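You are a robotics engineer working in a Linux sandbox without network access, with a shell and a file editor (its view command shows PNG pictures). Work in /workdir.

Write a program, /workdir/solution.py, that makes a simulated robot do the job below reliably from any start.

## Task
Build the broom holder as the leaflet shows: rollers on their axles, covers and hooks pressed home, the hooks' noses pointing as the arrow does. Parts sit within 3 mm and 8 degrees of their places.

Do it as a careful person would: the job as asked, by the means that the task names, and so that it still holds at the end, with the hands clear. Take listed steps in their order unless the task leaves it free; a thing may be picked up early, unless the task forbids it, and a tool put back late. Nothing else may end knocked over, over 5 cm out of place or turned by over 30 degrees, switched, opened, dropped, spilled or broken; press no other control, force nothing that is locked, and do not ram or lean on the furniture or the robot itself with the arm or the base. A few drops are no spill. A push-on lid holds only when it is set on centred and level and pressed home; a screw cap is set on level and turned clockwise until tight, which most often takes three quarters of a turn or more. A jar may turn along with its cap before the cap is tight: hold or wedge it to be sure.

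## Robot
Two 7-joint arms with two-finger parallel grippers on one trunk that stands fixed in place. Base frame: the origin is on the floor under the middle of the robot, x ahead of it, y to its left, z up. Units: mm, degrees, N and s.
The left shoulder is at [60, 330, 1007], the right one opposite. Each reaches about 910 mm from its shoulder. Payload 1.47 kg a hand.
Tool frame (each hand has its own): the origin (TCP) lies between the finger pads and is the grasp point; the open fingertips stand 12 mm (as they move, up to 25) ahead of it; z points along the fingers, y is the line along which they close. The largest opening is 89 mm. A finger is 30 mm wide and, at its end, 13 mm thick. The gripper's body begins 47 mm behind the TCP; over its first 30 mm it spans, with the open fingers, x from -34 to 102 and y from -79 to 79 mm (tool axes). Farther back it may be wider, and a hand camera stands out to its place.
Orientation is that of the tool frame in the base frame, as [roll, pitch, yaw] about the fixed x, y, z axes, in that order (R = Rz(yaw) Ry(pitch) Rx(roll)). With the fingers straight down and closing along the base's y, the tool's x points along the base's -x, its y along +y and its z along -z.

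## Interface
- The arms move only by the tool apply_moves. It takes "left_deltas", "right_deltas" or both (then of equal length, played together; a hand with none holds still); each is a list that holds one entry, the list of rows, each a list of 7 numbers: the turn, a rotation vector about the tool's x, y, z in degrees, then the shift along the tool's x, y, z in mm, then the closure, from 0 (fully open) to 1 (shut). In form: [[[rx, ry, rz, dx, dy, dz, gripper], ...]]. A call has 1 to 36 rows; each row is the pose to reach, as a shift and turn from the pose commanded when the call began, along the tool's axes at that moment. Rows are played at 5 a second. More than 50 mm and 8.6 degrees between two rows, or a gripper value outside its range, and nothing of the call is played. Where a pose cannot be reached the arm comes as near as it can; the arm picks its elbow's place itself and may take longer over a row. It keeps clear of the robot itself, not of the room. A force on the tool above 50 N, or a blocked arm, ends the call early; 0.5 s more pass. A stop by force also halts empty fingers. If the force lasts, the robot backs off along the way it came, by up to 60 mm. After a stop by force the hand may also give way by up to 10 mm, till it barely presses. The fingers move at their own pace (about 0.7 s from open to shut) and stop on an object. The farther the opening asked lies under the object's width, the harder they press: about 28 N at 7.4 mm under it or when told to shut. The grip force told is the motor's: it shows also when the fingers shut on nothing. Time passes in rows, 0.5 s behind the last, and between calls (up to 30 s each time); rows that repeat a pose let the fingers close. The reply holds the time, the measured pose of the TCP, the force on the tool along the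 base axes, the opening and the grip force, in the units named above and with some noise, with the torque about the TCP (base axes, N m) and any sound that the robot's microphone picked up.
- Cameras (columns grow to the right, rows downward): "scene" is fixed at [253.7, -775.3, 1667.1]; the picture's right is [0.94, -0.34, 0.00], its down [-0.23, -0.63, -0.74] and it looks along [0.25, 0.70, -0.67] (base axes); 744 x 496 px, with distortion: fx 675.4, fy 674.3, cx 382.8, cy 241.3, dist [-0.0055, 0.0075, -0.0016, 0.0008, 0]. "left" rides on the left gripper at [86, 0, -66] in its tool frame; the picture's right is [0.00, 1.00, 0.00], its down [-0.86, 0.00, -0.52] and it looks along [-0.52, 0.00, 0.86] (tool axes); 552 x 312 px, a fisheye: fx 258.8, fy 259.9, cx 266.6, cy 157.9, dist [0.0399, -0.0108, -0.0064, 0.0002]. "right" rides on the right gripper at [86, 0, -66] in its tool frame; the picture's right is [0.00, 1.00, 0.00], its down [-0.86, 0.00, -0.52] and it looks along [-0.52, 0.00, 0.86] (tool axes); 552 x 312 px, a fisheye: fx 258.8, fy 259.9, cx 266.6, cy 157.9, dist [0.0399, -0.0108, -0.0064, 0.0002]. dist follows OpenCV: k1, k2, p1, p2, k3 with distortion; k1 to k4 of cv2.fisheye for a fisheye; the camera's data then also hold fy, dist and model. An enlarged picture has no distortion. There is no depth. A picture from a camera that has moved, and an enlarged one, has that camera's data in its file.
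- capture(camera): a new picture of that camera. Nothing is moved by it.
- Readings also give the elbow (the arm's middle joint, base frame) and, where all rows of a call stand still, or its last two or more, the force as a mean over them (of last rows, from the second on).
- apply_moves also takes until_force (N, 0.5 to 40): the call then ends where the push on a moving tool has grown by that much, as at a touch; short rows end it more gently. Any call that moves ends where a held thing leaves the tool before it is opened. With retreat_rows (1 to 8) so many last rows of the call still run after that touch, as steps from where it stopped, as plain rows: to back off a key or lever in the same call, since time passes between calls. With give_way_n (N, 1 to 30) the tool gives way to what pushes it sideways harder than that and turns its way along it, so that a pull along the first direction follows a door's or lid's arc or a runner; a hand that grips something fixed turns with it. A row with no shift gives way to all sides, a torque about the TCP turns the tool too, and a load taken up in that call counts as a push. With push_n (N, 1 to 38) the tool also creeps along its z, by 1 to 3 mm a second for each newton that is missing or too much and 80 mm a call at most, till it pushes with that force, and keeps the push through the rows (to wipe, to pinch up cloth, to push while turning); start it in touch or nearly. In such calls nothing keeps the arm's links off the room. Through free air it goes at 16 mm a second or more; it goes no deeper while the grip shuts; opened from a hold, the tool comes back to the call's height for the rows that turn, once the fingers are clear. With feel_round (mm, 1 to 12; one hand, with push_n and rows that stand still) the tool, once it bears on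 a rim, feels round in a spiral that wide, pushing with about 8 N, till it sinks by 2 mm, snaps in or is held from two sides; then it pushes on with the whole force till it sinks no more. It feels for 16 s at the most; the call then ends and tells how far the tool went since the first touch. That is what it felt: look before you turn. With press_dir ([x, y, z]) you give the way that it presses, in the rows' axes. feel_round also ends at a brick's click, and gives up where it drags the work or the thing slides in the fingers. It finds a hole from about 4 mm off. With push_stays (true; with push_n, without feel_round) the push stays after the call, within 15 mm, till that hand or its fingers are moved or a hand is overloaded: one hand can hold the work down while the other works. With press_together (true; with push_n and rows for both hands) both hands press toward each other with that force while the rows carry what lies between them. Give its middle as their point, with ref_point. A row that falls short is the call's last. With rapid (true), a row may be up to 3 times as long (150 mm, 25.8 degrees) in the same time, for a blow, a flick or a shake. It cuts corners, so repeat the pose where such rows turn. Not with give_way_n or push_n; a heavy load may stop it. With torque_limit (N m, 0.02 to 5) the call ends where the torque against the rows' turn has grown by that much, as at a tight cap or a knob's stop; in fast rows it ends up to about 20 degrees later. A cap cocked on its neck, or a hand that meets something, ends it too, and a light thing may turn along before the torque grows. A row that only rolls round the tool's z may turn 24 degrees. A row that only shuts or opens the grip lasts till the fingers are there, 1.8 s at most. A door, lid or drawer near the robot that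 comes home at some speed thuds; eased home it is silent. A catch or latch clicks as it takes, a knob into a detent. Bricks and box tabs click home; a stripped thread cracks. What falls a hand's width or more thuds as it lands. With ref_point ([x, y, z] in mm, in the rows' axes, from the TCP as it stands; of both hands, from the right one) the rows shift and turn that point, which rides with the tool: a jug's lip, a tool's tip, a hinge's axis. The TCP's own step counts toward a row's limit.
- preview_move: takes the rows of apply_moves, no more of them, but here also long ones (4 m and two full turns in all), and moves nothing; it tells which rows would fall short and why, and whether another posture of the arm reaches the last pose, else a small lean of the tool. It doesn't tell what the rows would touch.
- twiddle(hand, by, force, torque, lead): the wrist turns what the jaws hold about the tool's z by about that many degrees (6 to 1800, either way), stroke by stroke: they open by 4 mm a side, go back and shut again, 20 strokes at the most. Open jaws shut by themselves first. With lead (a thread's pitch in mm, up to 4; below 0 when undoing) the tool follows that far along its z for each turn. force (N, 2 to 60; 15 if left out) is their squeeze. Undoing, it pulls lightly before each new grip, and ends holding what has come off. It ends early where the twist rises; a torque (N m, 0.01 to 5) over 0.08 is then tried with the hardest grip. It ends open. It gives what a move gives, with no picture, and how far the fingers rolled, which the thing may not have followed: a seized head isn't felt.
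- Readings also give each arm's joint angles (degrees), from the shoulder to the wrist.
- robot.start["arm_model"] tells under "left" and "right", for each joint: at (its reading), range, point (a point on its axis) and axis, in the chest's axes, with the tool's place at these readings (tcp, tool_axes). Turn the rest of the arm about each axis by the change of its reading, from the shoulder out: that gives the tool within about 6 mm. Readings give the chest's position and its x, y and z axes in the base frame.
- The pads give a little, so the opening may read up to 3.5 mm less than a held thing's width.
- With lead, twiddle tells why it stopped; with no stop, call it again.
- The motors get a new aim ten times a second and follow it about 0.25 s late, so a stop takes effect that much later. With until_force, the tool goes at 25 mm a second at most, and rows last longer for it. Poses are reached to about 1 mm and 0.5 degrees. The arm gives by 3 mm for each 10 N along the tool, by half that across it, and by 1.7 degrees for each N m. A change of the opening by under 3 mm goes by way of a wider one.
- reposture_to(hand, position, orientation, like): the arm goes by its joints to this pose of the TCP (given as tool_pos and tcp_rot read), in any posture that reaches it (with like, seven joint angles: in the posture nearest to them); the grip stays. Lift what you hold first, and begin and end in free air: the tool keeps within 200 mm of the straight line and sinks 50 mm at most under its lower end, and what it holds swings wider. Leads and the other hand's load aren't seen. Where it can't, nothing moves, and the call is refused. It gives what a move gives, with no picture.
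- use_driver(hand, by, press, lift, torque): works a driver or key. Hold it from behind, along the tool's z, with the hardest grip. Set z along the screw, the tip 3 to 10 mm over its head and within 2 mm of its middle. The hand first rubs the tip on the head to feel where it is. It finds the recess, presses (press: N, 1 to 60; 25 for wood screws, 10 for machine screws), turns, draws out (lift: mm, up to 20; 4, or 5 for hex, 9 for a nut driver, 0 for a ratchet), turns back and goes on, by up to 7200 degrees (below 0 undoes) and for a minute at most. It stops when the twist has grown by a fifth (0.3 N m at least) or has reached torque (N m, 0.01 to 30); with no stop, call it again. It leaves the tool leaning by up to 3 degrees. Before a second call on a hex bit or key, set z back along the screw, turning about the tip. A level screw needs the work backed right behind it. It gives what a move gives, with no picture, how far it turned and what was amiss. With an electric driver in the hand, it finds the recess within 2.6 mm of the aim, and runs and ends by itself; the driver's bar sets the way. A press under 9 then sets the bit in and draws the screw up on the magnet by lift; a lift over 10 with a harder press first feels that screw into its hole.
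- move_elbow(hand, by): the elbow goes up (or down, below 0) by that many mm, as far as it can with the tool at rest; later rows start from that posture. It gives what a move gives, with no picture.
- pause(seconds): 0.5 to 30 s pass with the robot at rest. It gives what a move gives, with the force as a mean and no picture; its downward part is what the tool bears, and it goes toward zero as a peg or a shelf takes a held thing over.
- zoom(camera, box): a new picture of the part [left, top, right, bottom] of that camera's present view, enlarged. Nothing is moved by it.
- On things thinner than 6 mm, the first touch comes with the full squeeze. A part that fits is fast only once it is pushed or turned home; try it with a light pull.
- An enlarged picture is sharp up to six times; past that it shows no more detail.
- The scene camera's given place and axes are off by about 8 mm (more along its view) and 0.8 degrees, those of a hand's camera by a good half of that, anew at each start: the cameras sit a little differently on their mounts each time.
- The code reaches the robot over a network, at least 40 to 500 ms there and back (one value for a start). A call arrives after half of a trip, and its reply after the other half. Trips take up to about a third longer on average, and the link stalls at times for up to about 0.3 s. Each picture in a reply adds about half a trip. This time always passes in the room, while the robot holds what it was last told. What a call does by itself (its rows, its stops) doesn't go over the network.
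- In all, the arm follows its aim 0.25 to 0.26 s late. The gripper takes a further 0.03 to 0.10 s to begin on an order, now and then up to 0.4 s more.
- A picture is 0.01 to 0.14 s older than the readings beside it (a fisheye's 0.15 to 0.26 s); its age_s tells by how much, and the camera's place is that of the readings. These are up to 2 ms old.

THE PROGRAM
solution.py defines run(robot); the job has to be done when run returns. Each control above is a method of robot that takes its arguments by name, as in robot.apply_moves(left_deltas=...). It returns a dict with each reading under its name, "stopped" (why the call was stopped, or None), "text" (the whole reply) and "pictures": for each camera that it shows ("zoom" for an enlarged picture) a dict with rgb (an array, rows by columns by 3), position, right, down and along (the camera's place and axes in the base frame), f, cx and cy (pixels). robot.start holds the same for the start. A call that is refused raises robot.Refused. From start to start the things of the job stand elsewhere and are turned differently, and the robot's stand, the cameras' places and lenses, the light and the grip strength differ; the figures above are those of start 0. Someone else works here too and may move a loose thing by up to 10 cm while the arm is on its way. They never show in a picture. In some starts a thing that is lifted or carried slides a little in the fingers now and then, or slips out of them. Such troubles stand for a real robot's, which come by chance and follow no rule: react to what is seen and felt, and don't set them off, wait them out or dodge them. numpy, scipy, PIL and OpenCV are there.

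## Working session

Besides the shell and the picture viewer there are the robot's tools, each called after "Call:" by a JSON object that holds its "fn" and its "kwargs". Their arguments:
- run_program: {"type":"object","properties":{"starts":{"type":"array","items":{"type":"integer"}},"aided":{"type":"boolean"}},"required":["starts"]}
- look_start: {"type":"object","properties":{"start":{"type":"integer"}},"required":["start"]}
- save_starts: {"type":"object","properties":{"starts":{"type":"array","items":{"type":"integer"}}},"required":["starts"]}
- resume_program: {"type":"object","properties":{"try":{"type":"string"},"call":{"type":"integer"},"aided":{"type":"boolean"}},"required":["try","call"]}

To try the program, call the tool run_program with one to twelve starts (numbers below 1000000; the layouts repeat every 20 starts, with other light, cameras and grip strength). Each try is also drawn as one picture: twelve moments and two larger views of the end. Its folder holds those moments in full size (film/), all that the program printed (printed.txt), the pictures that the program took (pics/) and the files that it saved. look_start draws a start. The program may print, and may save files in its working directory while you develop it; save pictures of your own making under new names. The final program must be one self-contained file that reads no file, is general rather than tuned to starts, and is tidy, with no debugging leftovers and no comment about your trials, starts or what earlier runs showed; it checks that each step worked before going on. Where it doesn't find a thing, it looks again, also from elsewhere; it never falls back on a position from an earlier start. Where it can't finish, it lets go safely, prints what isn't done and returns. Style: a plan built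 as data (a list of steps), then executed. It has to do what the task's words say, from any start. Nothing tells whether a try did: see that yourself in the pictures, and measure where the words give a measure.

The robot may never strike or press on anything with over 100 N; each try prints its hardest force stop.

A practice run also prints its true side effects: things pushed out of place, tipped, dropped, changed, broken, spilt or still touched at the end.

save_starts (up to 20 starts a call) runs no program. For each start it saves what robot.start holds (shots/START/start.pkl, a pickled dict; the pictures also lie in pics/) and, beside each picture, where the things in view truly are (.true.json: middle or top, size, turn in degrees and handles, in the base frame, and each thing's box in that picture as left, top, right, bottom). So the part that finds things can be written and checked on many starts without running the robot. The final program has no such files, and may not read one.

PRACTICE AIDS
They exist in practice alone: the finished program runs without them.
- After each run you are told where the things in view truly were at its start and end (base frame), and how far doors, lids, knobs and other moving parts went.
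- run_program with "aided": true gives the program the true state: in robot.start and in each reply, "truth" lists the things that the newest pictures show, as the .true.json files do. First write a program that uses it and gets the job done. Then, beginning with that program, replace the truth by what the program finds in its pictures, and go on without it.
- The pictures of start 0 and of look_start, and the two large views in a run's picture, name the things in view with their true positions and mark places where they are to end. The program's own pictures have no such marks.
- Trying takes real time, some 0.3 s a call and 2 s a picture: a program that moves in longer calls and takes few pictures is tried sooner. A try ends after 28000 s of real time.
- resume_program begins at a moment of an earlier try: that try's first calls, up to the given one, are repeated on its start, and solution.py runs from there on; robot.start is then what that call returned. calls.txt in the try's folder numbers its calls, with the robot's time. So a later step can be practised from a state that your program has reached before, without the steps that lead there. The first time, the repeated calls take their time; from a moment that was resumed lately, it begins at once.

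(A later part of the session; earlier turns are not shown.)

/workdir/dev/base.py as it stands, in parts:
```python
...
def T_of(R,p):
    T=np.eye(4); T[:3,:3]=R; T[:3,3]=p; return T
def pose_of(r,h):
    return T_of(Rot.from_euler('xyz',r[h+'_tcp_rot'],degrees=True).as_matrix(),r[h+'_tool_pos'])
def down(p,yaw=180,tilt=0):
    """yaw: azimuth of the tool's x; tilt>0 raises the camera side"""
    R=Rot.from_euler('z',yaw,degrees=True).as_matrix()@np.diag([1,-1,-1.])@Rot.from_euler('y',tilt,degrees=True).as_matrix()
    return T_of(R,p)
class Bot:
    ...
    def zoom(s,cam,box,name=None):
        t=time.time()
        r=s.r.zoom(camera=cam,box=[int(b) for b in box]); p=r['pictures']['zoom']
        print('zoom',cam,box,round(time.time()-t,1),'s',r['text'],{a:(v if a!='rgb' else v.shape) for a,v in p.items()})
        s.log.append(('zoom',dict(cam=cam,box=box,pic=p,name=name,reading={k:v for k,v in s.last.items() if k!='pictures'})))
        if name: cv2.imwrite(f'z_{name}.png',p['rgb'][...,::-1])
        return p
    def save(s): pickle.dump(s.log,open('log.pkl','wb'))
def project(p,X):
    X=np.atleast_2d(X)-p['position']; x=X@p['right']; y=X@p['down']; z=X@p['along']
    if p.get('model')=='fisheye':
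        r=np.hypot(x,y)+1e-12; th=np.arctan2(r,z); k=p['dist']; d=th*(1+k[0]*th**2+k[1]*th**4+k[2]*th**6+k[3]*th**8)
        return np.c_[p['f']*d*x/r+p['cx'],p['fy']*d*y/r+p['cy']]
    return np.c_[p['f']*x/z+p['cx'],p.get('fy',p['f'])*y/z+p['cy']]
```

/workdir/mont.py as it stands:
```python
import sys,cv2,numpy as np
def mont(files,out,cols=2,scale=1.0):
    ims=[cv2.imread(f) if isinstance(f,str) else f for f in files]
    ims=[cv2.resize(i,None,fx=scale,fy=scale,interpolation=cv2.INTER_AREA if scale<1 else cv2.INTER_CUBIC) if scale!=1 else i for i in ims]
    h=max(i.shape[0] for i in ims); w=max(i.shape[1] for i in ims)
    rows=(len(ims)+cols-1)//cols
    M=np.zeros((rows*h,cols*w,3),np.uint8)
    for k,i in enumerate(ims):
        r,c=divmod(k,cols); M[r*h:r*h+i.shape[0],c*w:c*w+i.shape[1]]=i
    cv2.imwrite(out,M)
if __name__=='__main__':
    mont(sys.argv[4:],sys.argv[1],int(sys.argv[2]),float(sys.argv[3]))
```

Call:
{"fn": "run_program", "kwargs": {"starts": [0,4,16], "aided": true}}

```text
start 0: the program ran to its end; ended at 16 s after 15 calls; force stops 0; side effects: none; picture: runs/004_start0/film.png
truly, at the start (base frame, mm): orange roller middle [494.0, 348.0, 773.0], turned -32.0 degrees; orange roller middle [638.0, 200.0, 773.0], turned -74.0 degrees; green roller cover middle [697.0, 250.0, 768.0], turned 17.0 degrees; green roller cover middle [538.0, 423.0, 756.0], turned 177.0 degrees; green hook middle [549.0, -201.0, 769.0], turned -8.0 degrees; green hook middle [674.0, -210.0, 769.0], turned -146.0 degrees; green hook middle [677.0, -253.0, 769.0], turned -72.0 degrees; holder kit board middle [595.0, 20.0, 763.0], turned -90.0 degrees; holder rail middle [640.0, 20.0, 778.0], turned -90.0 degrees
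truly, at the end (base frame, mm): orange roller middle [494.0, 348.0, 773.0], turned -32.0 degrees; orange roller middle [638.0, 200.0, 773.0], turned -74.0 degrees; green roller cover middle [697.0, 250.0, 768.0], turned 17.0 degrees; green roller cover middle [538.0, 423.0, 756.0], turned 177.0 degrees; green hook middle [549.0, -201.0, 769.0], turned -8.0 degrees; green hook middle [674.0, -210.0, 769.0], turned -146.0 degrees; green hook middle [677.0, -253.0, 769.0], turned -72.0 degrees; holder rail middle [640.0, 20.0, 778.0], turned -90.0 degrees; holder kit board middle [595.0, 20.0, 763.0], turned -90.0 degrees; cream foot middle [841.0, 199.0, 762.0], turned -69.0 degrees; holder leaflet middle [835.0, -165.0, 883.0], turned -92.0 degrees; cream foot middle [835.0, 238.0, 762.0], turned -28.0 degrees; front white basket middle [876.0, 232.0, 777.0], turned -93.0 degrees; cream foot middle [909.0, 183.0, 762.0], turned 6.0 degrees; white post middle [735.0, 360.0, 759.0], turned -178.0 degrees; cream foot middle [930.0, 176.0, 762.0], turned 5.0 degrees
'rgb': (552, 552, 3)}
zoom left [230, 130, 322, 182] 1.7 s 5.92 times; it has an f, cx and cy of its own {'position': array([513.9,  93.3, 946. ]), 'right': array([ 0.1766,  0.9843, -0.008 ]), 'down': array([ 0.8415, -0.1468,  0.5199]), 'along': array([ 0.5105, -0.0985, -0.8542]), 'f': 1531.0, 'cx': 218.2, 'cy': 287.1, 'age_s': 0.211, 'rgb': (552, 552, 3)}
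capture 1.8757286071777344 taken dict_keys(['stopped', 'text', 'taken', 'truth', 'pictures'])
pause 0.884056806564331 clock: 5.1
left_tool_pos: [599.5, 77.3, 879.9]
left_tcp_rot: [-179.7, 0.2, 169.8]
left_force: [-0.6, -0.3, 0.4]
left_mean force: [0.08, -0.05, 0.04]
left_torque: [-0.02, 0.02, -0.01]
left_grip_width: 88.7
left_gripper_force: 0.2
left_joint angles: [36.1, 29.2, -13.6, 93.0, 8.0, 58.5, -170.2]
left_elbow: [221.8, 227.6, 1239.3]
right_tool_pos: [457.6, -659.1, 1028.1]
right_tcp_rot: [180.0, 0.0, -180.0]
right_force: [0.3, -0.1, 0.1]
right_mean force: [-0.21, -0.04, 0.1]
right_torque: [-0.01, 0.0, 0.0]
right_grip_width: 88.8
right_gripper_force: 0.1
right_joint angles: [-12.1, 8.3, -29.8, 98.1, 4.3, 74.8, 137.3]
right_elbow: [140.3, -371.1, 1289.4]
chest position: [0.1, -0.1, 1006.9]
chest axes: [[1.0, 0.0, 0.0], [0.0, 1.0, 0.0], [0.0, 0.0, 1.0]]
preview 1.0629174709320068 left hand would fall short: row 2 (row 2: the arm is stretched; short by 180.0 mm and 0.0 degrees; no clear posture reaches the last pose from here) dict_keys(['stopped', 'text', 'left hand would fall short', 'truth', 'pictures'])
preview 0.579681396484375 left hand would fall short: row 1, 2 (row 1: joint 7 at its end (1 is at the shoulder); short by 2.0 mm and 42.0 degrees; another posture of the arm reaches the last pose) dict_keys(['stopped', 'text', 'left hand would fall short', 'truth', 'pictures'])
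repo left 3.6 s; stopped None err [ 0.   0.2 -0.1] [-0.2  0.1 -0.1] q [36.6, 5.6, -15.8, 113.4, 1.9, 61.1, 20.0] clock 9.8
zoom left [0, 0, 552, 312] 2.2 s 0.50 times; it has an f, cx and cy of its own {'position': array([ 606. ,  150.6, 1016.7]), 'right': array([ 0.0017, -1.    ,  0.0051]), 'down': array([-0.8562,  0.0012,  0.5167]), 'along': array([-0.5167, -0.0053, -0.8562]), 'f': 128.7, 'cx': 275.8, 'cy': 275.8, 'age_s': 0.21, 'rgb': (552, 552, 3)}
repo left 1.7 s; stopped None err [-0.1  0.1  0.6] [-0.3  0.  -0.1] q [-2.0, 36.3, 39.4, 86.0, -24.0, 66.6, -48.4] clock 12.2
repo left 4.0 s; stopped None err [ 0.5 -0.1 -0.2] [-0.  -0.   0.1] q [34.0, 30.3, -8.5, 87.1, 4.8, 63.0, 114.4] clock 16.4
Mon Dec 21 12:21:34 2026

start 4: the program ran to its end; ended at 19 s after 15 calls; force stops 0; side effects: none; picture: runs/004_start4/film.png
truly, at the start (base frame, mm): orange roller middle [560.0, 335.0, 773.0], turned -158.0 degrees; orange roller middle [559.0, -2.0, 773.0], turned 39.0 degrees; green roller cover middle [683.0, 253.0, 773.0], turned -94.0 degrees; green roller cover middle [525.0, 107.0, 768.0], turned 90.0 degrees; green hook middle [584.0, -361.0, 769.0], turned -43.0 degrees; green hook middle [672.0, -335.0, 769.0], turned 146.0 degrees; green hook middle [526.0, -105.0, 769.0], turned 64.0 degrees; holder kit board middle [595.0, -30.0, 763.0], turned -90.0 degrees; white post middle [735.0, 310.0, 759.0], turned -178.0 degrees; holder rail middle [640.0, -30.0, 778.0], turned -90.0 degrees; bell foot middle [732.0, 421.0, 781.0], turned -91.0 degrees
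truly, at the end (base frame, mm): orange roller middle [560.0, 335.0, 773.0], turned -158.0 degrees; orange roller middle [559.0, -2.0, 773.0], turned 39.0 degrees; green roller cover middle [683.0, 253.0, 773.0], turned -94.0 degrees; green roller cover middle [525.0, 107.0, 768.0], turned 90.0 degrees; green hook middle [584.0, -361.0, 769.0], turned -43.0 degrees; green hook middle [672.0, -335.0, 769.0], turned 146.0 degrees; green hook middle [526.0, -105.0, 769.0], turned 64.0 degrees; holder rail middle [640.0, -30.0, 778.0], turned -90.0 degrees; holder kit board middle [595.0, -30.0, 763.0], turned -90.0 degrees; cream foot middle [841.0, 149.0, 762.0], turned -69.0 degrees; cream foot middle [835.0, 188.0, 762.0], turned -28.0 degrees; white post middle [735.0, 310.0, 759.0], turned -178.0 degrees; front white basket middle [876.0, 182.0, 777.0], turned -93.0 degrees; cream foot middle [909.0, 133.0, 762.0], turned 6.0 degrees; cream foot middle [930.0, 126.0, 762.0], turned 5.0 degrees; holder leaflet middle [856.0, -233.0, 883.0], turned -84.0 degrees
 (552, 552, 3)}
zoom left [230, 130, 322, 182] 1.9 s 5.92 times; it has an f, cx and cy of its own {'position': array([516.1,  93.2, 947.2]), 'right': array([0.1769, 0.9843, 0.0042]), 'down': array([ 0.8408, -0.1533,  0.5192]), 'along': array([ 0.5117, -0.0883, -0.8546]), 'f': 1531.0, 'cx': 218.2, 'cy': 287.1, 'age_s': 0.208, 'rgb': (552, 552, 3)}
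capture 2.027071714401245 taken dict_keys(['stopped', 'text', 'taken', 'truth', 'pictures'])
pause 1.067631721496582 clock: 6.6
left_tool_pos: [601.2, 77.8, 881.2]
left_tcp_rot: [179.7, 0.1, 169.8]
left_force: [0.9, -0.4, 0.2]
left_mean force: [-0.53, 0.01, -0.01]
left_torque: [-0.01, -0.02, -0.02]
left_grip_width: 88.8
left_gripper_force: 0.0
left_joint angles: [47.3, 31.8, -27.8, 91.8, 16.0, 60.4, -175.1]
left_elbow: [209.5, 205.1, 1231.2]
right_tool_pos: [371.7, -122.7, 1105.9]
right_tcp_rot: [180.0, 0.0, 180.0]
right_force: [-0.9, -0.7, 0.4]
right_mean force: [-0.31, 0.04, 0.13]
right_torque: [-0.02, -0.03, -0.01]
right_grip_width: 88.6
right_gripper_force: 0.0
right_joint angles: [58.8, -21.2, -20.0, 113.7, -7.1, 86.3, -139.4]
right_elbow: [40.3, -391.1, 1297.1]
chest position: [-0.0, -0.0, 1007.0]
chest axes: [[1.0, 0.0, 0.0], [0.0, 1.0, 0.0], [0.0, 0.0, 1.0]]
preview 0.525062084197998 left hand would fall short: row 2 (row 2: the arm is stretched; short by 181.0 mm and 0.0 degrees; no clear posture reaches the last pose from here) dict_keys(['stopped', 'text', 'left hand would fall short', 'truth', 'pictures'])
preview 0.634896993637085 left hand would fall short: row 1, 2 (row 1: joint 7 at its end (1 is at the shoulder); short by 1.0 mm and 42.0 degrees; another posture of the arm reaches the last pose) dict_keys(['stopped', 'text', 'left hand would fall short', 'truth', 'pictures'])
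repo left 3.8 s; stopped None err [0.  0.1 0.1] [ 0.  -0.  -0.1] q [36.5, 5.7, -15.6, 113.2, 1.7, 61.3, 20.2] clock 11.9
zoom left [0, 0, 552, 312] 2.8 s 0.50 times; it has an f, cx and cy of its own {'position': array([ 606.5,  150.3, 1016.4]), 'right': array([ 2.1e-03, -1.0e+00,  1.0e-04]), 'down': array([-0.8563, -0.0017,  0.5166]), 'along': array([-0.5166, -0.0011, -0.8563]), 'f': 128.7, 'cx': 275.8, 'cy': 275.8, 'age_s': 0.194, 'rgb': (552, 552, 3)}
repo left 1.7 s; stopped None err [-0.2 -0.6  0. ] [-0.1 -0.   0.3] q [-2.2, 36.3, 39.6, 86.0, -24.2, 66.5, -48.6] clock 14.7
repo left 3.0 s; stopped None err [-0.4  0.2 -0.2] [-0.2  0.1  0.2] q [32.7, 30.2, -6.6, 87.2, 3.5, 62.7, 115.2] clock 18.8
Mon Dec 21 12:21:33 2026

start 16: the program ran to its end; ended at 15 s after 15 calls; force stops 0; side effects: none; picture: runs/004_start16/film.png
truly, at the start (base frame, mm): orange roller middle [506.0, 319.0, 762.0], turned -173.0 degrees; orange roller middle [443.0, -173.0, 773.0], turned 36.0 degrees; green roller cover middle [457.0, 62.0, 768.0], turned 143.0 degrees; green roller cover middle [470.0, 180.0, 768.0], turned 172.0 degrees; green hook middle [482.0, -340.0, 769.0], turned -52.0 degrees; green hook middle [612.0, -323.0, 769.0], turned -126.0 degrees; green hook middle [531.0, -442.0, 769.0], turned 90.0 degrees; holder kit board middle [545.0, -80.0, 763.0], turned -90.0 degrees; holder rail middle [590.0, -80.0, 778.0], turned -90.0 degrees; holder leaflet middle [819.0, -268.0, 883.0], turned -88.0 degrees; white post middle [685.0, 260.0, 759.0], turned -178.0 degrees; cream foot middle [785.0, 138.0, 762.0], turned -28.0 degrees; cream foot middle [791.0, 100.0, 762.0], turned -69.0 degrees; bell foot middle [682.0, 371.0, 781.0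], turned -91.0 degrees; front white basket middle [825.0, 132.0, 777.0], turned -93.0 degrees
truly, at the end (base frame, mm): orange roller middle [506.0, 319.0, 762.0], turned -173.0 degrees; orange roller middle [443.0, -173.0, 773.0], turned 36.0 degrees; green roller cover middle [457.0, 62.0, 768.0], turned 143.0 degrees; green roller cover middle [470.0, 180.0, 768.0], turned 172.0 degrees; green hook middle [482.0, -340.0, 769.0], turned -52.0 degrees; green hook middle [612.0, -323.0, 769.0], turned -126.0 degrees; green hook middle [531.0, -442.0, 769.0], turned 90.0 degrees; holder rail middle [590.0, -80.0, 778.0], turned -90.0 degrees; holder kit board middle [545.0, -80.0, 763.0], turned -90.0 degrees; cream foot middle [791.0, 100.0, 762.0], turned -69.0 degrees; cream foot middle [785.0, 138.0, 762.0], turned -28.0 degrees; white post middle [685.0, 260.0, 759.0], turned -178.0 degrees; front white basket middle [825.0, 132.0, 777.0], turned -93.0 degrees; cream foot middle [859.0, 83.0, 762.0], turned 6.0 degrees; cream foot middle [880.0, 76.0, 762.0], turned 5.0 degrees; holder leaflet middle [819.0, -268.0, 883.0], turned -88.0 degrees
}
zoom left [230, 130, 322, 182] 1.7 s 5.92 times; it has an f, cx and cy of its own {'position': array([517.8,  94.8, 948.2]), 'right': array([1.726e-01, 9.850e-01, 7.000e-04]), 'down': array([ 0.8455, -0.1486,  0.5129]), 'along': array([ 0.5053, -0.0879, -0.8584]), 'f': 1531.0, 'cx': 218.2, 'cy': 287.1, 'age_s': 0.194, 'rgb': (552, 552, 3)}
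capture 1.8225398063659668 taken dict_keys(['stopped', 'text', 'taken', 'truth', 'pictures'])
pause 0.8655900955200195 clock: 4.2
left_tool_pos: [601.9, 79.9, 881.9]
left_tcp_rot: [180.0, -0.1, 170.0]
left_force: [0.3, 0.1, 0.4]
left_mean force: [0.03, -0.02, -0.08]
left_torque: [0.0, 0.01, -0.02]
left_grip_width: 88.9
left_gripper_force: 0.0
left_joint angles: [23.4, 29.0, 1.7, 91.9, -0.9, 59.3, -164.7]
left_elbow: [234.4, 253.1, 1237.2]
right_tool_pos: [556.1, -330.9, 1021.0]
right_tcp_rot: [180.0, 0.1, 179.9]
right_force: [0.3, 0.1, -0.1]
right_mean force: [-0.02, -0.19, 0.06]
right_torque: [0.02, 0.0, 0.01]
right_grip_width: 89.0
right_gripper_force: 0.0
right_joint angles: [105.5, -34.9, -85.9, 101.9, -35.2, 82.5, -154.2]
right_elbow: [155.8, -475.7, 1250.1]
chest position: [-0.0, 0.1, 1006.8]
chest axes: [[1.0, 0.0, 0.0], [0.0, 1.0, 0.0], [0.0, 0.0, 1.0]]
preview 0.5034747123718262 left hand would fall short: row 2 (row 2: the arm is stretched; short by 182.0 mm and 0.0 degrees; no clear posture reaches the last pose from here) dict_keys(['stopped', 'text', 'left hand would fall short', 'truth', 'pictures'])
preview 0.5551300048828125 left hand would fall short: row 1, 2 (row 1: joint 7 at its end (1 is at the shoulder); short by 1.0 mm and 42.0 degrees; another posture of the arm reaches the last pose) dict_keys(['stopped', 'text', 'left hand would fall short', 'truth', 'pictures'])
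repo left 3.1 s; stopped None err [-0.3  0.3 -0.4] [-0.2  0.  -0.1] q [32.5, 5.5, -11.6, 113.3, 1.4, 61.2, 20.4] clock 8.7
zoom left [0, 0, 552, 312] 2.9 s 0.50 times; it has an f, cx and cy of its own {'position': array([ 606.4,  150. , 1016.7]), 'right': array([ 0.0013, -1.    ,  0.0012]), 'down': array([-8.547e-01, -5.000e-04,  5.191e-01]), 'along': array([-0.5191, -0.0017, -0.8547]), 'f': 128.7, 'cx': 275.8, 'cy': 275.8, 'age_s': 0.203, 'rgb': (552, 552, 3)}
repo left 1.7 s; stopped None err [ 0.2 -0.3  0.4] [ 0.1  0.1 -0.1] q [-2.3, 36.2, 39.6, 86.4, -24.2, 66.1, -48.2] clock 11.1
repo left 2.9 s; stopped None err [-0.4  0.   0.1] [-0.  -0.   0.1] q [33.5, 30.3, -7.7, 87.0, 4.4, 63.0, 114.7] clock 15.0
Mon Dec 21 12:21:30 2026
```

```bash
cd /workdir; ls runs; cat runs/*_start0/printed.txt; for d in runs/004* runs/005* runs/006*; do head -1 $d/printed.txt; tail -1 $d/printed.txt; done
```

```text
002_start1
003_start1
004_start0
004_start16
004_start4
Mon Dec 21 12:21:06 2026
move left 5 rows 1.4 s; stopped None err [0.1 1.6 3.6] [-0.3  0.2 -0.2] F [0.3, 0.2, -0.9] w 88.7 q [38.1, 6.0, -17.4, 113.5, 1.8, 61.0, -169.9] []
clock: 1.6
left_tool_pos: [520.2, 151.6, 946.4]
left_tcp_rot: [179.7, -0.2, 170.2]
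left_force: [0.3, 0.2, -0.9]
left_torque: [-0.03, 0.03, -0.02]
left_grip_width: 88.7
left_gripper_force: 0.1
left_joint angles: [38.1, 6.0, -17.4, 113.5, 1.8, 61.0, -169.9]
left_elbow: [132.5, 295.2, 1292.8]
right_tool_pos: [457.6, -659.4, 1028.2]
right_tcp_rot: [180.0, 0.0, -180.0]
right_force: [-0.4, 0.5, 0.9]
right_torque: [-0.01, 0.0, -0.01]
right_grip_width: 88.8
right_gripper_force: 0.0
right_joint angles: [-12.1, 8.3, -29.8, 98.0, 4.3, 74.7, 137.3]
right_elbow: [140.3, -371.1, 1289.4]
left joints allow a turn about the tool's z of: [0.0, -350.0]
chest position: [0.1, -0.1, 1006.9]
chest axes: [[1.0, 0.0, 0.0], [0.0, 1.0, 0.0], [0.0, 0.0, 1.0]]
zoom left [0, 0, 552, 312] 2.1 s 0.50 times; it has an f, cx and cy of its own {'position': array([ 434.5,  166.4, 1012.6]), 'right': array([0.1699, 0.9855, 0.0026]), 'down': array([ 0.8452, -0.147 ,  0.5139]), 'along': array([ 0.5068, -0.0851, -0.8578]), 'f': 128.7, 'cx': 275.8, 'cy': 275.8, 'age_s': 0.212, 'rgb': (552, 552, 3)}
zoom left [138, 78, 414, 234] 1.8 s 1.77 times; it has an f, cx and cy of its own {'position': array([ 434.5,  166.4, 1012.9]), 'right': array([0.17  , 0.9854, 0.0018]), 'down': array([ 0.8441, -0.1466,  0.5158]), 'along': array([ 0.5085, -0.0862, -0.8568]), 'f': 457.5, 'cx': 253.2, 'cy': 279.9, 'age_s': 0.226, 'rgb': (552, 552, 3)}
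move left 3 rows 1.1 s; stopped None err [-0.8 -2.6 -0.4] [ 0.3 -0.1  0.2] F [0.9, -0.5, 0.0] w 88.7 q [36.1, 29.4, -13.6, 92.5, 8.0, 58.9, -170.1] []
zoom left [138, 78, 414, 234] 1.9 s 1.77 times; it has an f, cx and cy of its own {'position': array([514.1,  92.9, 945.5]), 'right': array([ 0.1764,  0.9843, -0.0072]), 'down': array([ 0.8429, -0.1474,  0.5175]), 'along': array([ 0.5083, -0.0974, -0.8557]), 'f': 457.5, 'cx': 253.2, 'cy': 279.9, 'age_s': 0.209, 'rgb': (552, 552, 3)}
zoom left [0, 156, 276, 312] 1.9 s 0.98 times; it has an f, cx and cy of its own {'position': array([513.9,  93.3, 945.9]), 'right': array([ 0.1767,  0.9842, -0.0079]), 'down': array([ 0.8417, -0.147 ,  0.5195]), 'along': array([ 0.5102, -0.0984, -0.8545]), 'f': 252.6, 'cx': 541.5, 'cy': 10.1, 'age_s': 0.207, 'rgb': (552, 552, 3)}
zoom left [230, 130, 322, 182] 1.7 s 5.92 times; it has an f, cx and cy of its own {'position': array([513.9,  93.3, 946. ]), 'right': array([ 0.1766,  0.9843, -0.008 ]), 'down': array([ 0.8415, -0.1468,  0.5199]), 'along': array([ 0.5105, -0.0985, -0.8542]), 'f': 1531.0, 'cx': 218.2, 'cy': 287.1, 'age_s': 0.211, 'rgb': (552, 552, 3)}
capture 1.8757286071777344 taken dict_keys(['stopped', 'text', 'taken', 'truth', 'pictures'])
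pause 0.884056806564331 clock: 5.1
left_tool_pos: [599.5, 77.3, 879.9]
left_tcp_rot: [-179.7, 0.2, 169.8]
left_force: [-0.6, -0.3, 0.4]
left_mean force: [0.08, -0.05, 0.04]
left_torque: [-0.02, 0.02, -0.01]
left_grip_width: 88.7
left_gripper_force: 0.2
left_joint angles: [36.1, 29.2, -13.6, 93.0, 8.0, 58.5, -170.2]
left_elbow: [221.8, 227.6, 1239.3]
right_tool_pos: [457.6, -659.1, 1028.1]
right_tcp_rot: [180.0, 0.0, -180.0]
right_force: [0.3, -0.1, 0.1]
right_mean force: [-0.21, -0.04, 0.1]
right_torque: [-0.01, 0.0, 0.0]
right_grip_width: 88.8
right_gripper_force: 0.1
right_joint angles: [-12.1, 8.3, -29.8, 98.1, 4.3, 74.8, 137.3]
right_elbow: [140.3, -371.1, 1289.4]
chest position: [0.1, -0.1, 1006.9]
chest axes: [[1.0, 0.0, 0.0], [0.0, 1.0, 0.0], [0.0, 0.0, 1.0]]
preview 1.0629174709320068 left hand would fall short: row 2 (row 2: the arm is stretched; short by 180.0 mm and 0.0 degrees; no clear posture reaches the last pose from here) dict_keys(['stopped', 'text', 'left hand would fall short', 'truth', 'pictures'])
preview 0.579681396484375 left hand would fall short: row 1, 2 (row 1: joint 7 at its end (1 is at the shoulder); short by 2.0 mm and 42.0 degrees; another posture of the arm reaches the last pose) dict_keys(['stopped', 'text', 'left hand would fall short', 'truth', 'pictures'])
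repo left 3.6 s; stopped None err [ 0.   0.2 -0.1] [-0.2  0.1 -0.1] q [36.6, 5.6, -15.8, 113.4, 1.9, 61.1, 20.0] clock 9.8
zoom left [0, 0, 552, 312] 2.2 s 0.50 times; it has an f, cx and cy of its own {'position': array([ 606. ,  150.6, 1016.7]), 'right': array([ 0.0017, -1.    ,  0.0051]), 'down': array([-0.8562,  0.0012,  0.5167]), 'along': array([-0.5167, -0.0053, -0.8562]), 'f': 128.7, 'cx': 275.8, 'cy': 275.8, 'age_s': 0.21, 'rgb': (552, 552, 3)}
repo left 1.7 s; stopped None err [-0.1  0.1  0.6] [-0.3  0.  -0.1] q [-2.0, 36.3, 39.4, 86.0, -24.0, 66.6, -48.4] clock 12.2
repo left 4.0 s; stopped None err [ 0.5 -0.1 -0.2] [-0.  -0.   0.1] q [34.0, 30.3, -8.5, 87.1, 4.8, 63.0, 114.4] clock 16.4
Mon Dec 21 12:21:34 2026
Mon Dec 21 12:21:06 2026
Mon Dec 21 12:21:34 2026
Mon Dec 21 12:21:05 2026
Mon Dec 21 12:21:30 2026
Mon Dec 21 12:21:05 2026
Mon Dec 21 12:21:33 2026head: cannot open 'runs/005*/printed.txt' for reading: No such file or directory
tail: cannot open 'runs/005*/printed.txt' for reading: No such file or directory
head: cannot open 'runs/006*/printed.txt' for reading: No such file or directory
tail: cannot open 'runs/006*/printed.txt' for reading: No such file or directory
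```

```bash
cd /workdir/runs/004_start0; python3 /workdir/mont.py /tmp/a.png 3 0.9 z_full.png z_half.png z_half2.png z_corner.png z_six.png z_full2.png; ls pics
```

```text
000_left.json
000_left.png
000_right.json
000_right.png
000_scene.json
000_scene.png
002_zoom.json
002_zoom.png
003_zoom.json
003_zoom.png
005_zoom.json
005_zoom.png
006_zoom.json
006_zoom.png
007_zoom.json
007_zoom.png
008_left.json
008_left.png
014_zoom.json
014_zoom.png
```

View /tmp/a.png

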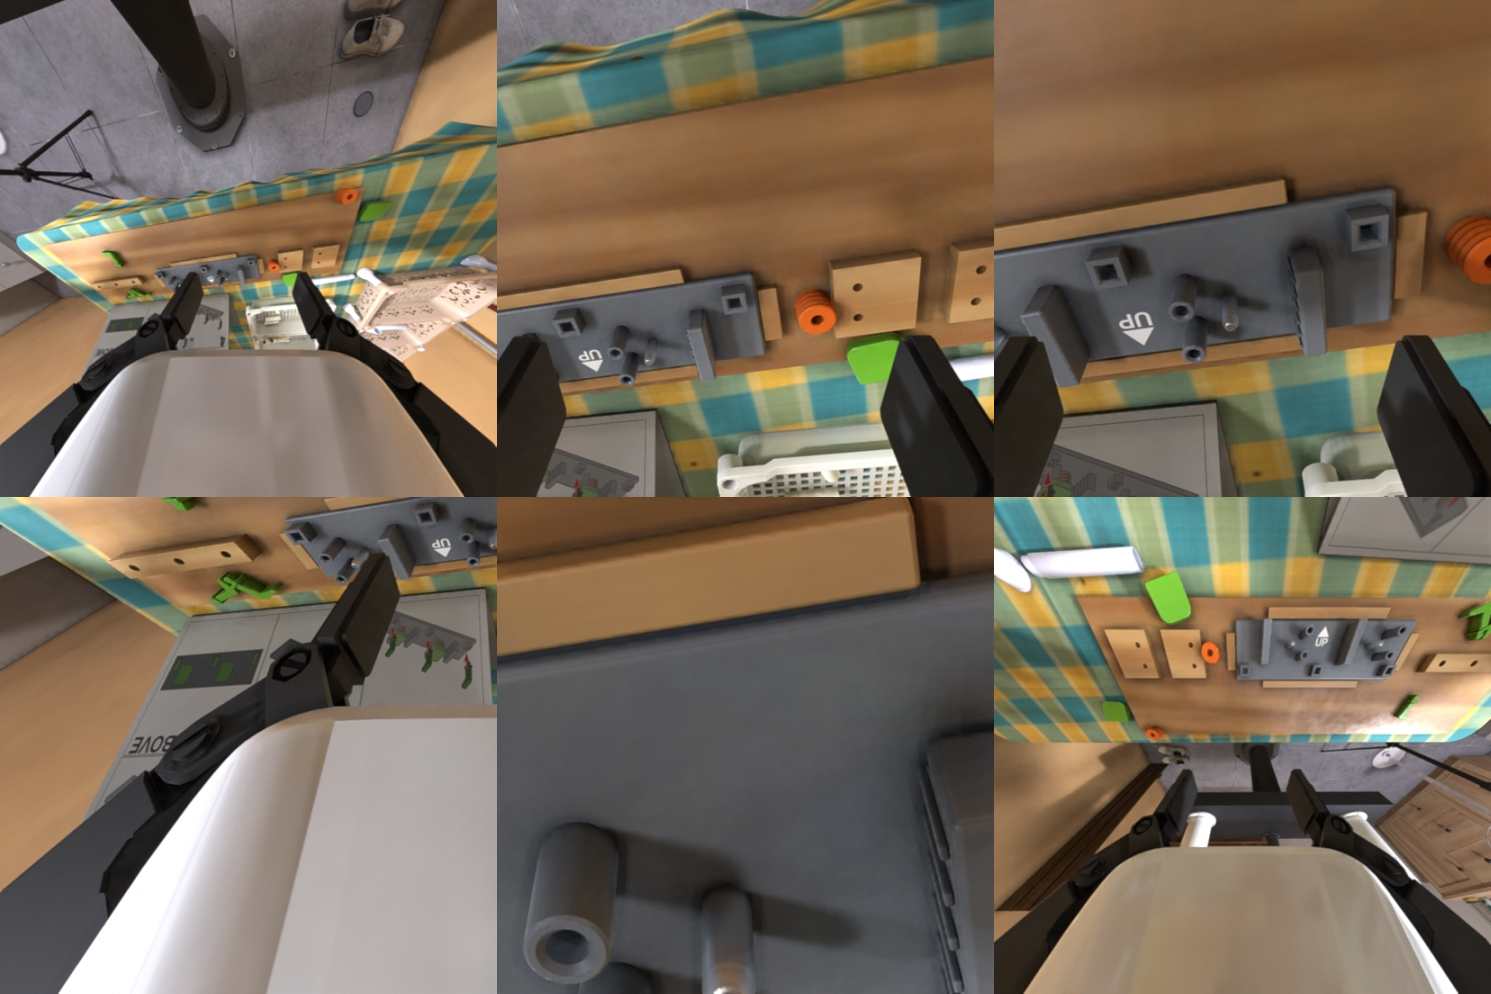

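```bash
cd /workdir; cat > dev/kin.py <<'EOF'
def rodrigues(axis, angle):
    K = np.array([[0, -axis[2], axis[1]], [axis[2], 0, -axis[0]], [-axis[1], axis[0], 0]])
    return np.eye(3) + np.sin(angle)[:, None, None] * K + (1 - np.cos(angle))[:, None, None] * (K @ K)
class Kin:
    def __init__(s, start, hand):
        m = start['arm_model'][hand]; A = np.array(start['chest axes']).T; o = np.array(start['chest position'])
        s.sign = 1 if hand == 'left' else -1
        s.at = np.radians(m['at']); s.lim = np.radians(m['range'])
        s.point = np.array(m['point']) @ A.T + o
        s.axis = np.array(m['axis']) @ A.T; s.axis /= np.linalg.norm(s.axis, axis=1)[:, None]
        s.tool = pose_of(start, hand)
    def fk(s, q):
        n = len(q); R = np.tile(np.eye(3), (n, 1, 1)); t = np.zeros((n, 3)); P = []; W = []
        for j in range(7):
            P.append(R @ s.point[j] + t); W.append(R @ s.axis[j])
            R = R @ rodrigues(s.axis[j], q[:, j] - s.at[j]); t = P[-1] - R @ s.point[j]
        return R @ s.tool[:3, :3], R @ s.tool[:3, 3] + t, np.stack(P, 1), np.stack(W, 1)
    def twist(s, T):
        z = T[:, :3, 2]; w = T[:, :3, 3] - 247 * z - s.point[0]
        az = np.arctan2(w[:, 1], w[:, 0])
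        c = np.cross(z, [0, 0, -1.]); n = np.linalg.norm(c, axis=1) + 1e-9
        x = Rot.from_rotvec(c / n[:, None] * np.arctan2(n, -z[:, 2])[:, None]).apply(T[:, :3, 0])
        return az, (np.arctan2(x[:, 1], x[:, 0]) - az + np.pi) % (2 * np.pi) - np.pi
    def ik(s, T, iters=40):
        T = np.asarray(T).reshape(-1, 4, 4); az, psi = s.twist(T)
        q = np.tile(np.radians([0, 20, 0, 90, 0, 65, 0.]), (len(T), 1)); q[:, 0] = -s.sign * az; q[:, 6] = s.sign * psi
        lo, hi = s.lim[:, 0] + 0.05, s.lim[:, 1] - 0.05; hi = hi.copy(); hi[3] = np.radians(170); lo = lo.copy(); lo[3] = np.radians(32)
        for i in range(iters):
            q = np.clip(q, lo, hi)
            R, p, P, W = s.fk(q)
            e = np.c_[(T[:, :3, 3] - p) / 300, Rot.from_matrix(T[:, :3, :3] @ R.transpose(0, 2, 1)).as_rotvec()]
            J = np.concatenate([np.cross(W, p[:, None] - P) / 300, W], 2).transpose(0, 2, 1)
            Jp = J.transpose(0, 2, 1) @ np.linalg.inv(J @ J.transpose(0, 2, 1) + 2e-3 * np.eye(6))
            pull = np.zeros_like(q); pull[:, 2] = -0.3 * q[:, 2] * (i < iters - 12)
            dq = (Jp @ (e - (J @ pull[..., None])[..., 0])[..., None])[..., 0] + pull
            q = q + dq * np.minimum(1, 0.4 / (np.abs(dq).max(1) + 1e-9))[:, None]
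        return np.degrees(np.clip(q, lo, hi)), np.linalg.norm(e, axis=1) * 300
    def path(s, A, B):
        """poses from A to B that keep the last joint off its end"""
        T = np.stack([A, B]); az, psi = s.twist(T); z = T[:, :3, 2]
        c = np.cross([0, 0, -1.], z); n = np.linalg.norm(c, axis=1) + 1e-9; sw = c / n[:, None] * np.arctan2(n, -z[:, 2])[:, None]
        yaw = az + psi; out = []
        k = int(np.ceil(max(np.linalg.norm(B[:3, 3] - A[:3, 3]) / 35, np.degrees(abs(yaw[1] - yaw[0]) + np.linalg.norm(sw[1] - sw[0])) / 7.5, 1)))
        for u in np.arange(1, k + 1) / k:
            R = Rot.from_rotvec(sw[0] + u * (sw[1] - sw[0])).as_matrix() @ Rot.from_euler('z', yaw[0] + u * (yaw[1] - yaw[0])).as_matrix() @ np.diag([1, -1, -1.])
            out.append(T_of(R, A[:3, 3] + u * (B[:3, 3] - A[:3, 3])))
        return out
CAM_P = np.array([86, 0, -66.]); _a = np.radians(31.0)
CAM_R = np.array([[0, 1, 0], [-np.cos(_a), 0, -np.sin(_a)], [-np.sin(_a), 0, np.cos(_a)]]).T
def view(X, d, yaw, tilt, off=0):
    """tool pose whose camera sees X at distance d, off degrees above its axis"""
    R = down([0, 0, 0], yaw, tilt)[:3, :3]
    ray = CAM_R @ np.array([0, -np.sin(np.radians(off)), np.cos(np.radians(off))])
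    return T_of(R, np.array(X, float) - R @ (CAM_P + d * ray))
class Bot2(Bot):
    def __init__(s, robot):
        super().__init__(robot); s.kin = {h: Kin(robot.start, h) for h in ('left', 'right')}
        s.f = open('log.txt', 'w'); s.pic0 = robot.start['pictures']
    def say(s, *a): print(*a, file=s.f, flush=True)
    def mv(s, h, targets, grip=None, step=45, ang=8.2, hold=2, **kw):
        if isinstance(targets, np.ndarray): targets = [targets]
        while True:
            rows = s.rows(h, targets, grip, step, ang)
            if len(rows) + hold <= 36: break
            k = max(1, len(targets) // 2) if len(rows) < 66 else max(1, len(targets) // 3)
            s.mv(h, targets[:k], grip, step, ang, 0); targets = targets[k:]
        rows += [rows[-1]] * hold
        r = s.r.apply_moves(**{h + '_deltas': [rows]}, **kw); s.last = r
        e = np.linalg.inv(targets[-1]) @ s.T(h)
        s.say('move', h, len(rows), kw, 't', r['clock'], 'stop', r['stopped'], 'p', r[h + '_tool_pos'], 'err', e[:3, 3].round(1), Rot.from_matrix(e[:3, :3]).as_rotvec(degrees=True).round(1), 'F', r[h + '_force'], 'w', r[h + '_grip_width'], r[h + '_gripper_force'], 'q', r[h + '_joint angles'], [l for l in r['text'].split('\n') if not l.startswith(('left_', 'right_', 'chest', 'clock', 'left joints', 'right joints'))])
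        s.log.append(('move', r)); return r
    def go(s, h, T, **kw):
        q, e = s.kin[h].ik(T); s.say('ik', q[0].round(0), e.round(1))
        if e[0] > 2: return False
        s.mv(h, s.kin[h].path(s.T(h), T), **kw); return True
    def rest(s, t=0.5):
        s.last = s.r.pause(seconds=t); return s.last
    def cam(s, h):
        T = s.T(h); p = dict(s.pic0[h]); R = T[:3, :3] @ CAM_R
        p.update(position=T[:3, 3] + T[:3, :3] @ CAM_P, right=R[:, 0], down=R[:, 1], along=R[:, 2]); return p
    def shot(s, h, X, radius, name):
        p = s.cam(h) if h != 'scene' else s.pic0['scene']; X = np.array(X, float)
        c = project(p, X)[0]; rad = p['f'] * radius / np.linalg.norm(X - p['position'])
        H, W = p['rgb'].shape[:2]
        box = [max(0, c[0] - rad), max(0, c[1] - rad), min(W, c[0] + rad), min(H, c[1] + rad)]
        r = s.r.zoom(camera=h, box=[int(round(b)) for b in box]); z = r['pictures']['zoom']
        s.say('zoom', name, np.round(box), z['f'], z['cx'], z['cy'])
        s.log.append(('zoom', dict(cam=h, box=box, pic=z, name=name, truth=r.get('truth'), reading={k: v for k, v in s.last.items() if k != 'pictures'})))
        cv2.imwrite(f'z_{name}.png', z['rgb'][..., ::-1]); return z
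def truth(robot, name):
    return [t for t in robot.start['truth'] if name in t['name']]
EOF
cat > dev/e2.py <<'EOF'
def run(robot):
    b=Bot2(robot)
    rail=np.array(truth(robot,'rail')[0]['centre'])
    hooks=[np.array(t['centre']) for t in truth(robot,'hook')]
    b.go('right',down([350,-450,1000],-90))
    k=0
    for h in ('left','right'):
        sg=1 if h=='left' else -1
        for yaw,tilt,d in [(150*sg,10,270),(90*sg,0,270),(30*sg,20,270),(-30*sg,25,270),(-90*sg,0,270),(-150*sg,0,270)]:
            if b.go(h,view(rail,d,yaw,tilt,8)):
                b.rest(0.5); b.shot(h,rail,140,f'{h}_rail{k}')
                b.shot(h,rail+[0,70,0],70,f'{h}_rail{k}a'); b.shot(h,rail+[0,-70,0],70,f'{h}_rail{k}b')
            k+=1
        if h=='left':
            for name,X in [('cov',truth(robot,'cover')[1]['centre']),('rol',truth(robot,'roller')[0]['centre'])]:
                for yaw,tilt in [(150,-25),(90,-25),(0,30),(-90,-25),(-140,-25)]:
                    if b.go(h,view(X,190,yaw,tilt,12)):
                        b.rest(0.5); b.shot(h,X,36,f'{name}{k}')
                    k+=1
            b.go('left',down([450,300,1000],-90)); b.go('left',down([350,450,1000],-90))
        else:
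            X=hooks[0]
            for yaw,tilt in [(-150,-25),(-90,-25),(-90,25),(0,30),(90,-25),(140,-25),(140,20)]:
                if b.go(h,view(X,190,yaw,tilt,12)):
                    b.rest(0.5); b.shot(h,X,36,f'hook{k}')
                k+=1
    b.save()
EOF
cat dev/base.py dev/kin.py dev/e2.py > solution.py; python3 - <<'EOF'
import pickle,json
exec(open('/workdir/solution.py').read())
st=pickle.load(open('/workdir/shots/19/start.pkl','rb'))
rail=np.array([640,70,778.])
for h in ('left','right'):
    k=Kin(st,h); sg=k.sign
    for yaw,tilt,d in [(150*sg,10,270),(90*sg,0,270),(30*sg,20,270),(-30*sg,25,270),(-90*sg,0,270),(-150*sg,0,270)]:
        T=view(rail,d,yaw,tilt,8); q,e=k.ik(T); print(h,yaw,T[:3,3].round(),q.round(),e.round(1))
print(view([0,0,0],190,0,-25,12)[:3,3], view([0,0,0],190,0,30,12)[:3,3])
print([ (t['name'],t['centre']) for t in json.load(open('/workdir/shots/19/pics/000_scene.true.json'))['things']])
EOF
```

```text
left 150 [651.  64. 961.] [[ 26.  59.  -4.  32.   3. 104. 172.]] [46.1]
left 90 [640.  89. 961.] [[ 23.  32.  -0.  74.  -0.  74. 113.]] [0.]
left 30 [602.  48. 956.] [[ 33.  21.  -0.  95. -21.  56.  74.]] [0.]
left -30 [588. 100. 952.] [[ 23.   7.   0. 121.   6.  28. -12.]] [0.]
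left -90 [640.  51. 961.] [[ 26.  37.   0.  67.   0.  77. -64.]] [0.]
left -150 [623.  60. 961.] [[  26.   32.    0.   75.    0.   74. -124.]] [0.]
right -150 [651.  76. 961.] [[  43.   82.   21.   32.  -37.  131. -172.]] [423.6]
right -90 [640.  51. 961.] [[ 33.  59.  -0.  32.   0.  93. 123.]] [33.7]
right -30 [602.  92. 956.] [[ 44.  41.  -0.  63. -20.  71.  80.]] [0.]
right 30 [588.  40. 952.] [[ 36.  19.  -0. 105.  -4.  32.   9.]] [0.]
right 90 [640.  89. 961.] [[ 36.  70.  -0.  32.   0. 103. -54.]] [133.1]
right 150 [623.  80. 961.] [[  36.   60.   -0.   32.    0.   94. -114.]] [58.5]
[ 26.14981543   0.         113.20341863] [-77.73189385   0.          86.35148821]
[('orange roller', [535.0, 195.0, 773.0]), ('orange roller', [496.0, 12.0, 773.0]), ('green roller cover', [481.0, 316.0, 762.0]), ('green roller cover', [506.0, 442.0, 763.0]), ('green hook', [555.0, -226.0, 769.0]), ('green hook', [557.0, 63.0, 769.0]), ('green hook', [582.0, -157.0, 769.0]), ('holder kit board', [595.0, 70.0, 763.0]), ('holder rail', [640.0, 70.0, 778.0])]
```

```bash
cd /workdir; python3 - <<'EOF'
s=open('dev/e2.py').read()
s=s.replace("truth(robot,'cover')[1]['centre']","[512,74,772]").replace("truth(robot,'roller')[0]['centre']","[515,181,773]").replace("X=hooks[0]","X=[510,-194,769]")
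s=s.replace("rail=np.array(truth(robot,'rail')[0]['centre'])","rail=np.array([590,-30,778.])")
s=s.replace("(150*sg,10,270)","(150*sg,20,270)")
open('dev/e2.py','w').write(s)
EOF
cat dev/base.py dev/kin.py dev/e2.py > solution.py
```

```text
(no output)
```

Call:
{"fn": "run_program", "kwargs": {"starts": [10], "aided": true}}

```text
start 10: the program ran to its end; ended at 183 s after 106 calls; force stops 0; side effects: none; picture: runs/005_start10/film.png
truly, at the start (base frame, mm): orange roller middle [515.0, 181.0, 773.0], turned 68.0 degrees; orange roller middle [470.0, -42.0, 773.0], turned -9.0 degrees; green roller cover middle [512.0, 74.0, 768.0], turned 159.0 degrees; green roller cover middle [676.0, 64.0, 760.0], turned 91.0 degrees; green hook middle [510.0, -194.0, 769.0], turned 82.0 degrees; green hook middle [650.0, -263.0, 769.0], turned -90.0 degrees; green hook middle [516.0, -368.0, 769.0], turned 166.0 degrees; holder kit board middle [545.0, -30.0, 763.0], turned -90.0 degrees; holder rail middle [590.0, -30.0, 778.0], turned -90.0 degrees; holder leaflet middle [801.0, -236.0, 883.0], turned -83.0 degrees
truly, at the end (base frame, mm): orange roller middle [515.0, 181.0, 773.0], turned 68.0 degrees; orange roller middle [470.0, -42.0, 773.0], turned -9.0 degrees; green roller cover middle [512.0, 74.0, 768.0], turned 159.0 degrees; green roller cover middle [676.0, 64.0, 760.0], turned 91.0 degrees; green hook middle [510.0, -194.0, 769.0], turned 82.0 degrees; green hook middle [650.0, -263.0, 769.0], turned -90.0 degrees; green hook middle [516.0, -368.0, 769.0], turned 166.0 degrees; holder rail middle [590.0, -30.0, 778.0], turned -90.0 degrees; holder kit board middle [545.0, -30.0, 763.0], turned -90.0 degrees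; holder leaflet middle [801.0, -236.0, 883.0], turned -83.0 degrees; bell foot middle [682.0, 421.0, 781.0], turned -91.0 degrees; white post middle [685.0, 310.0, 759.0], turned -178.0 degrees
```

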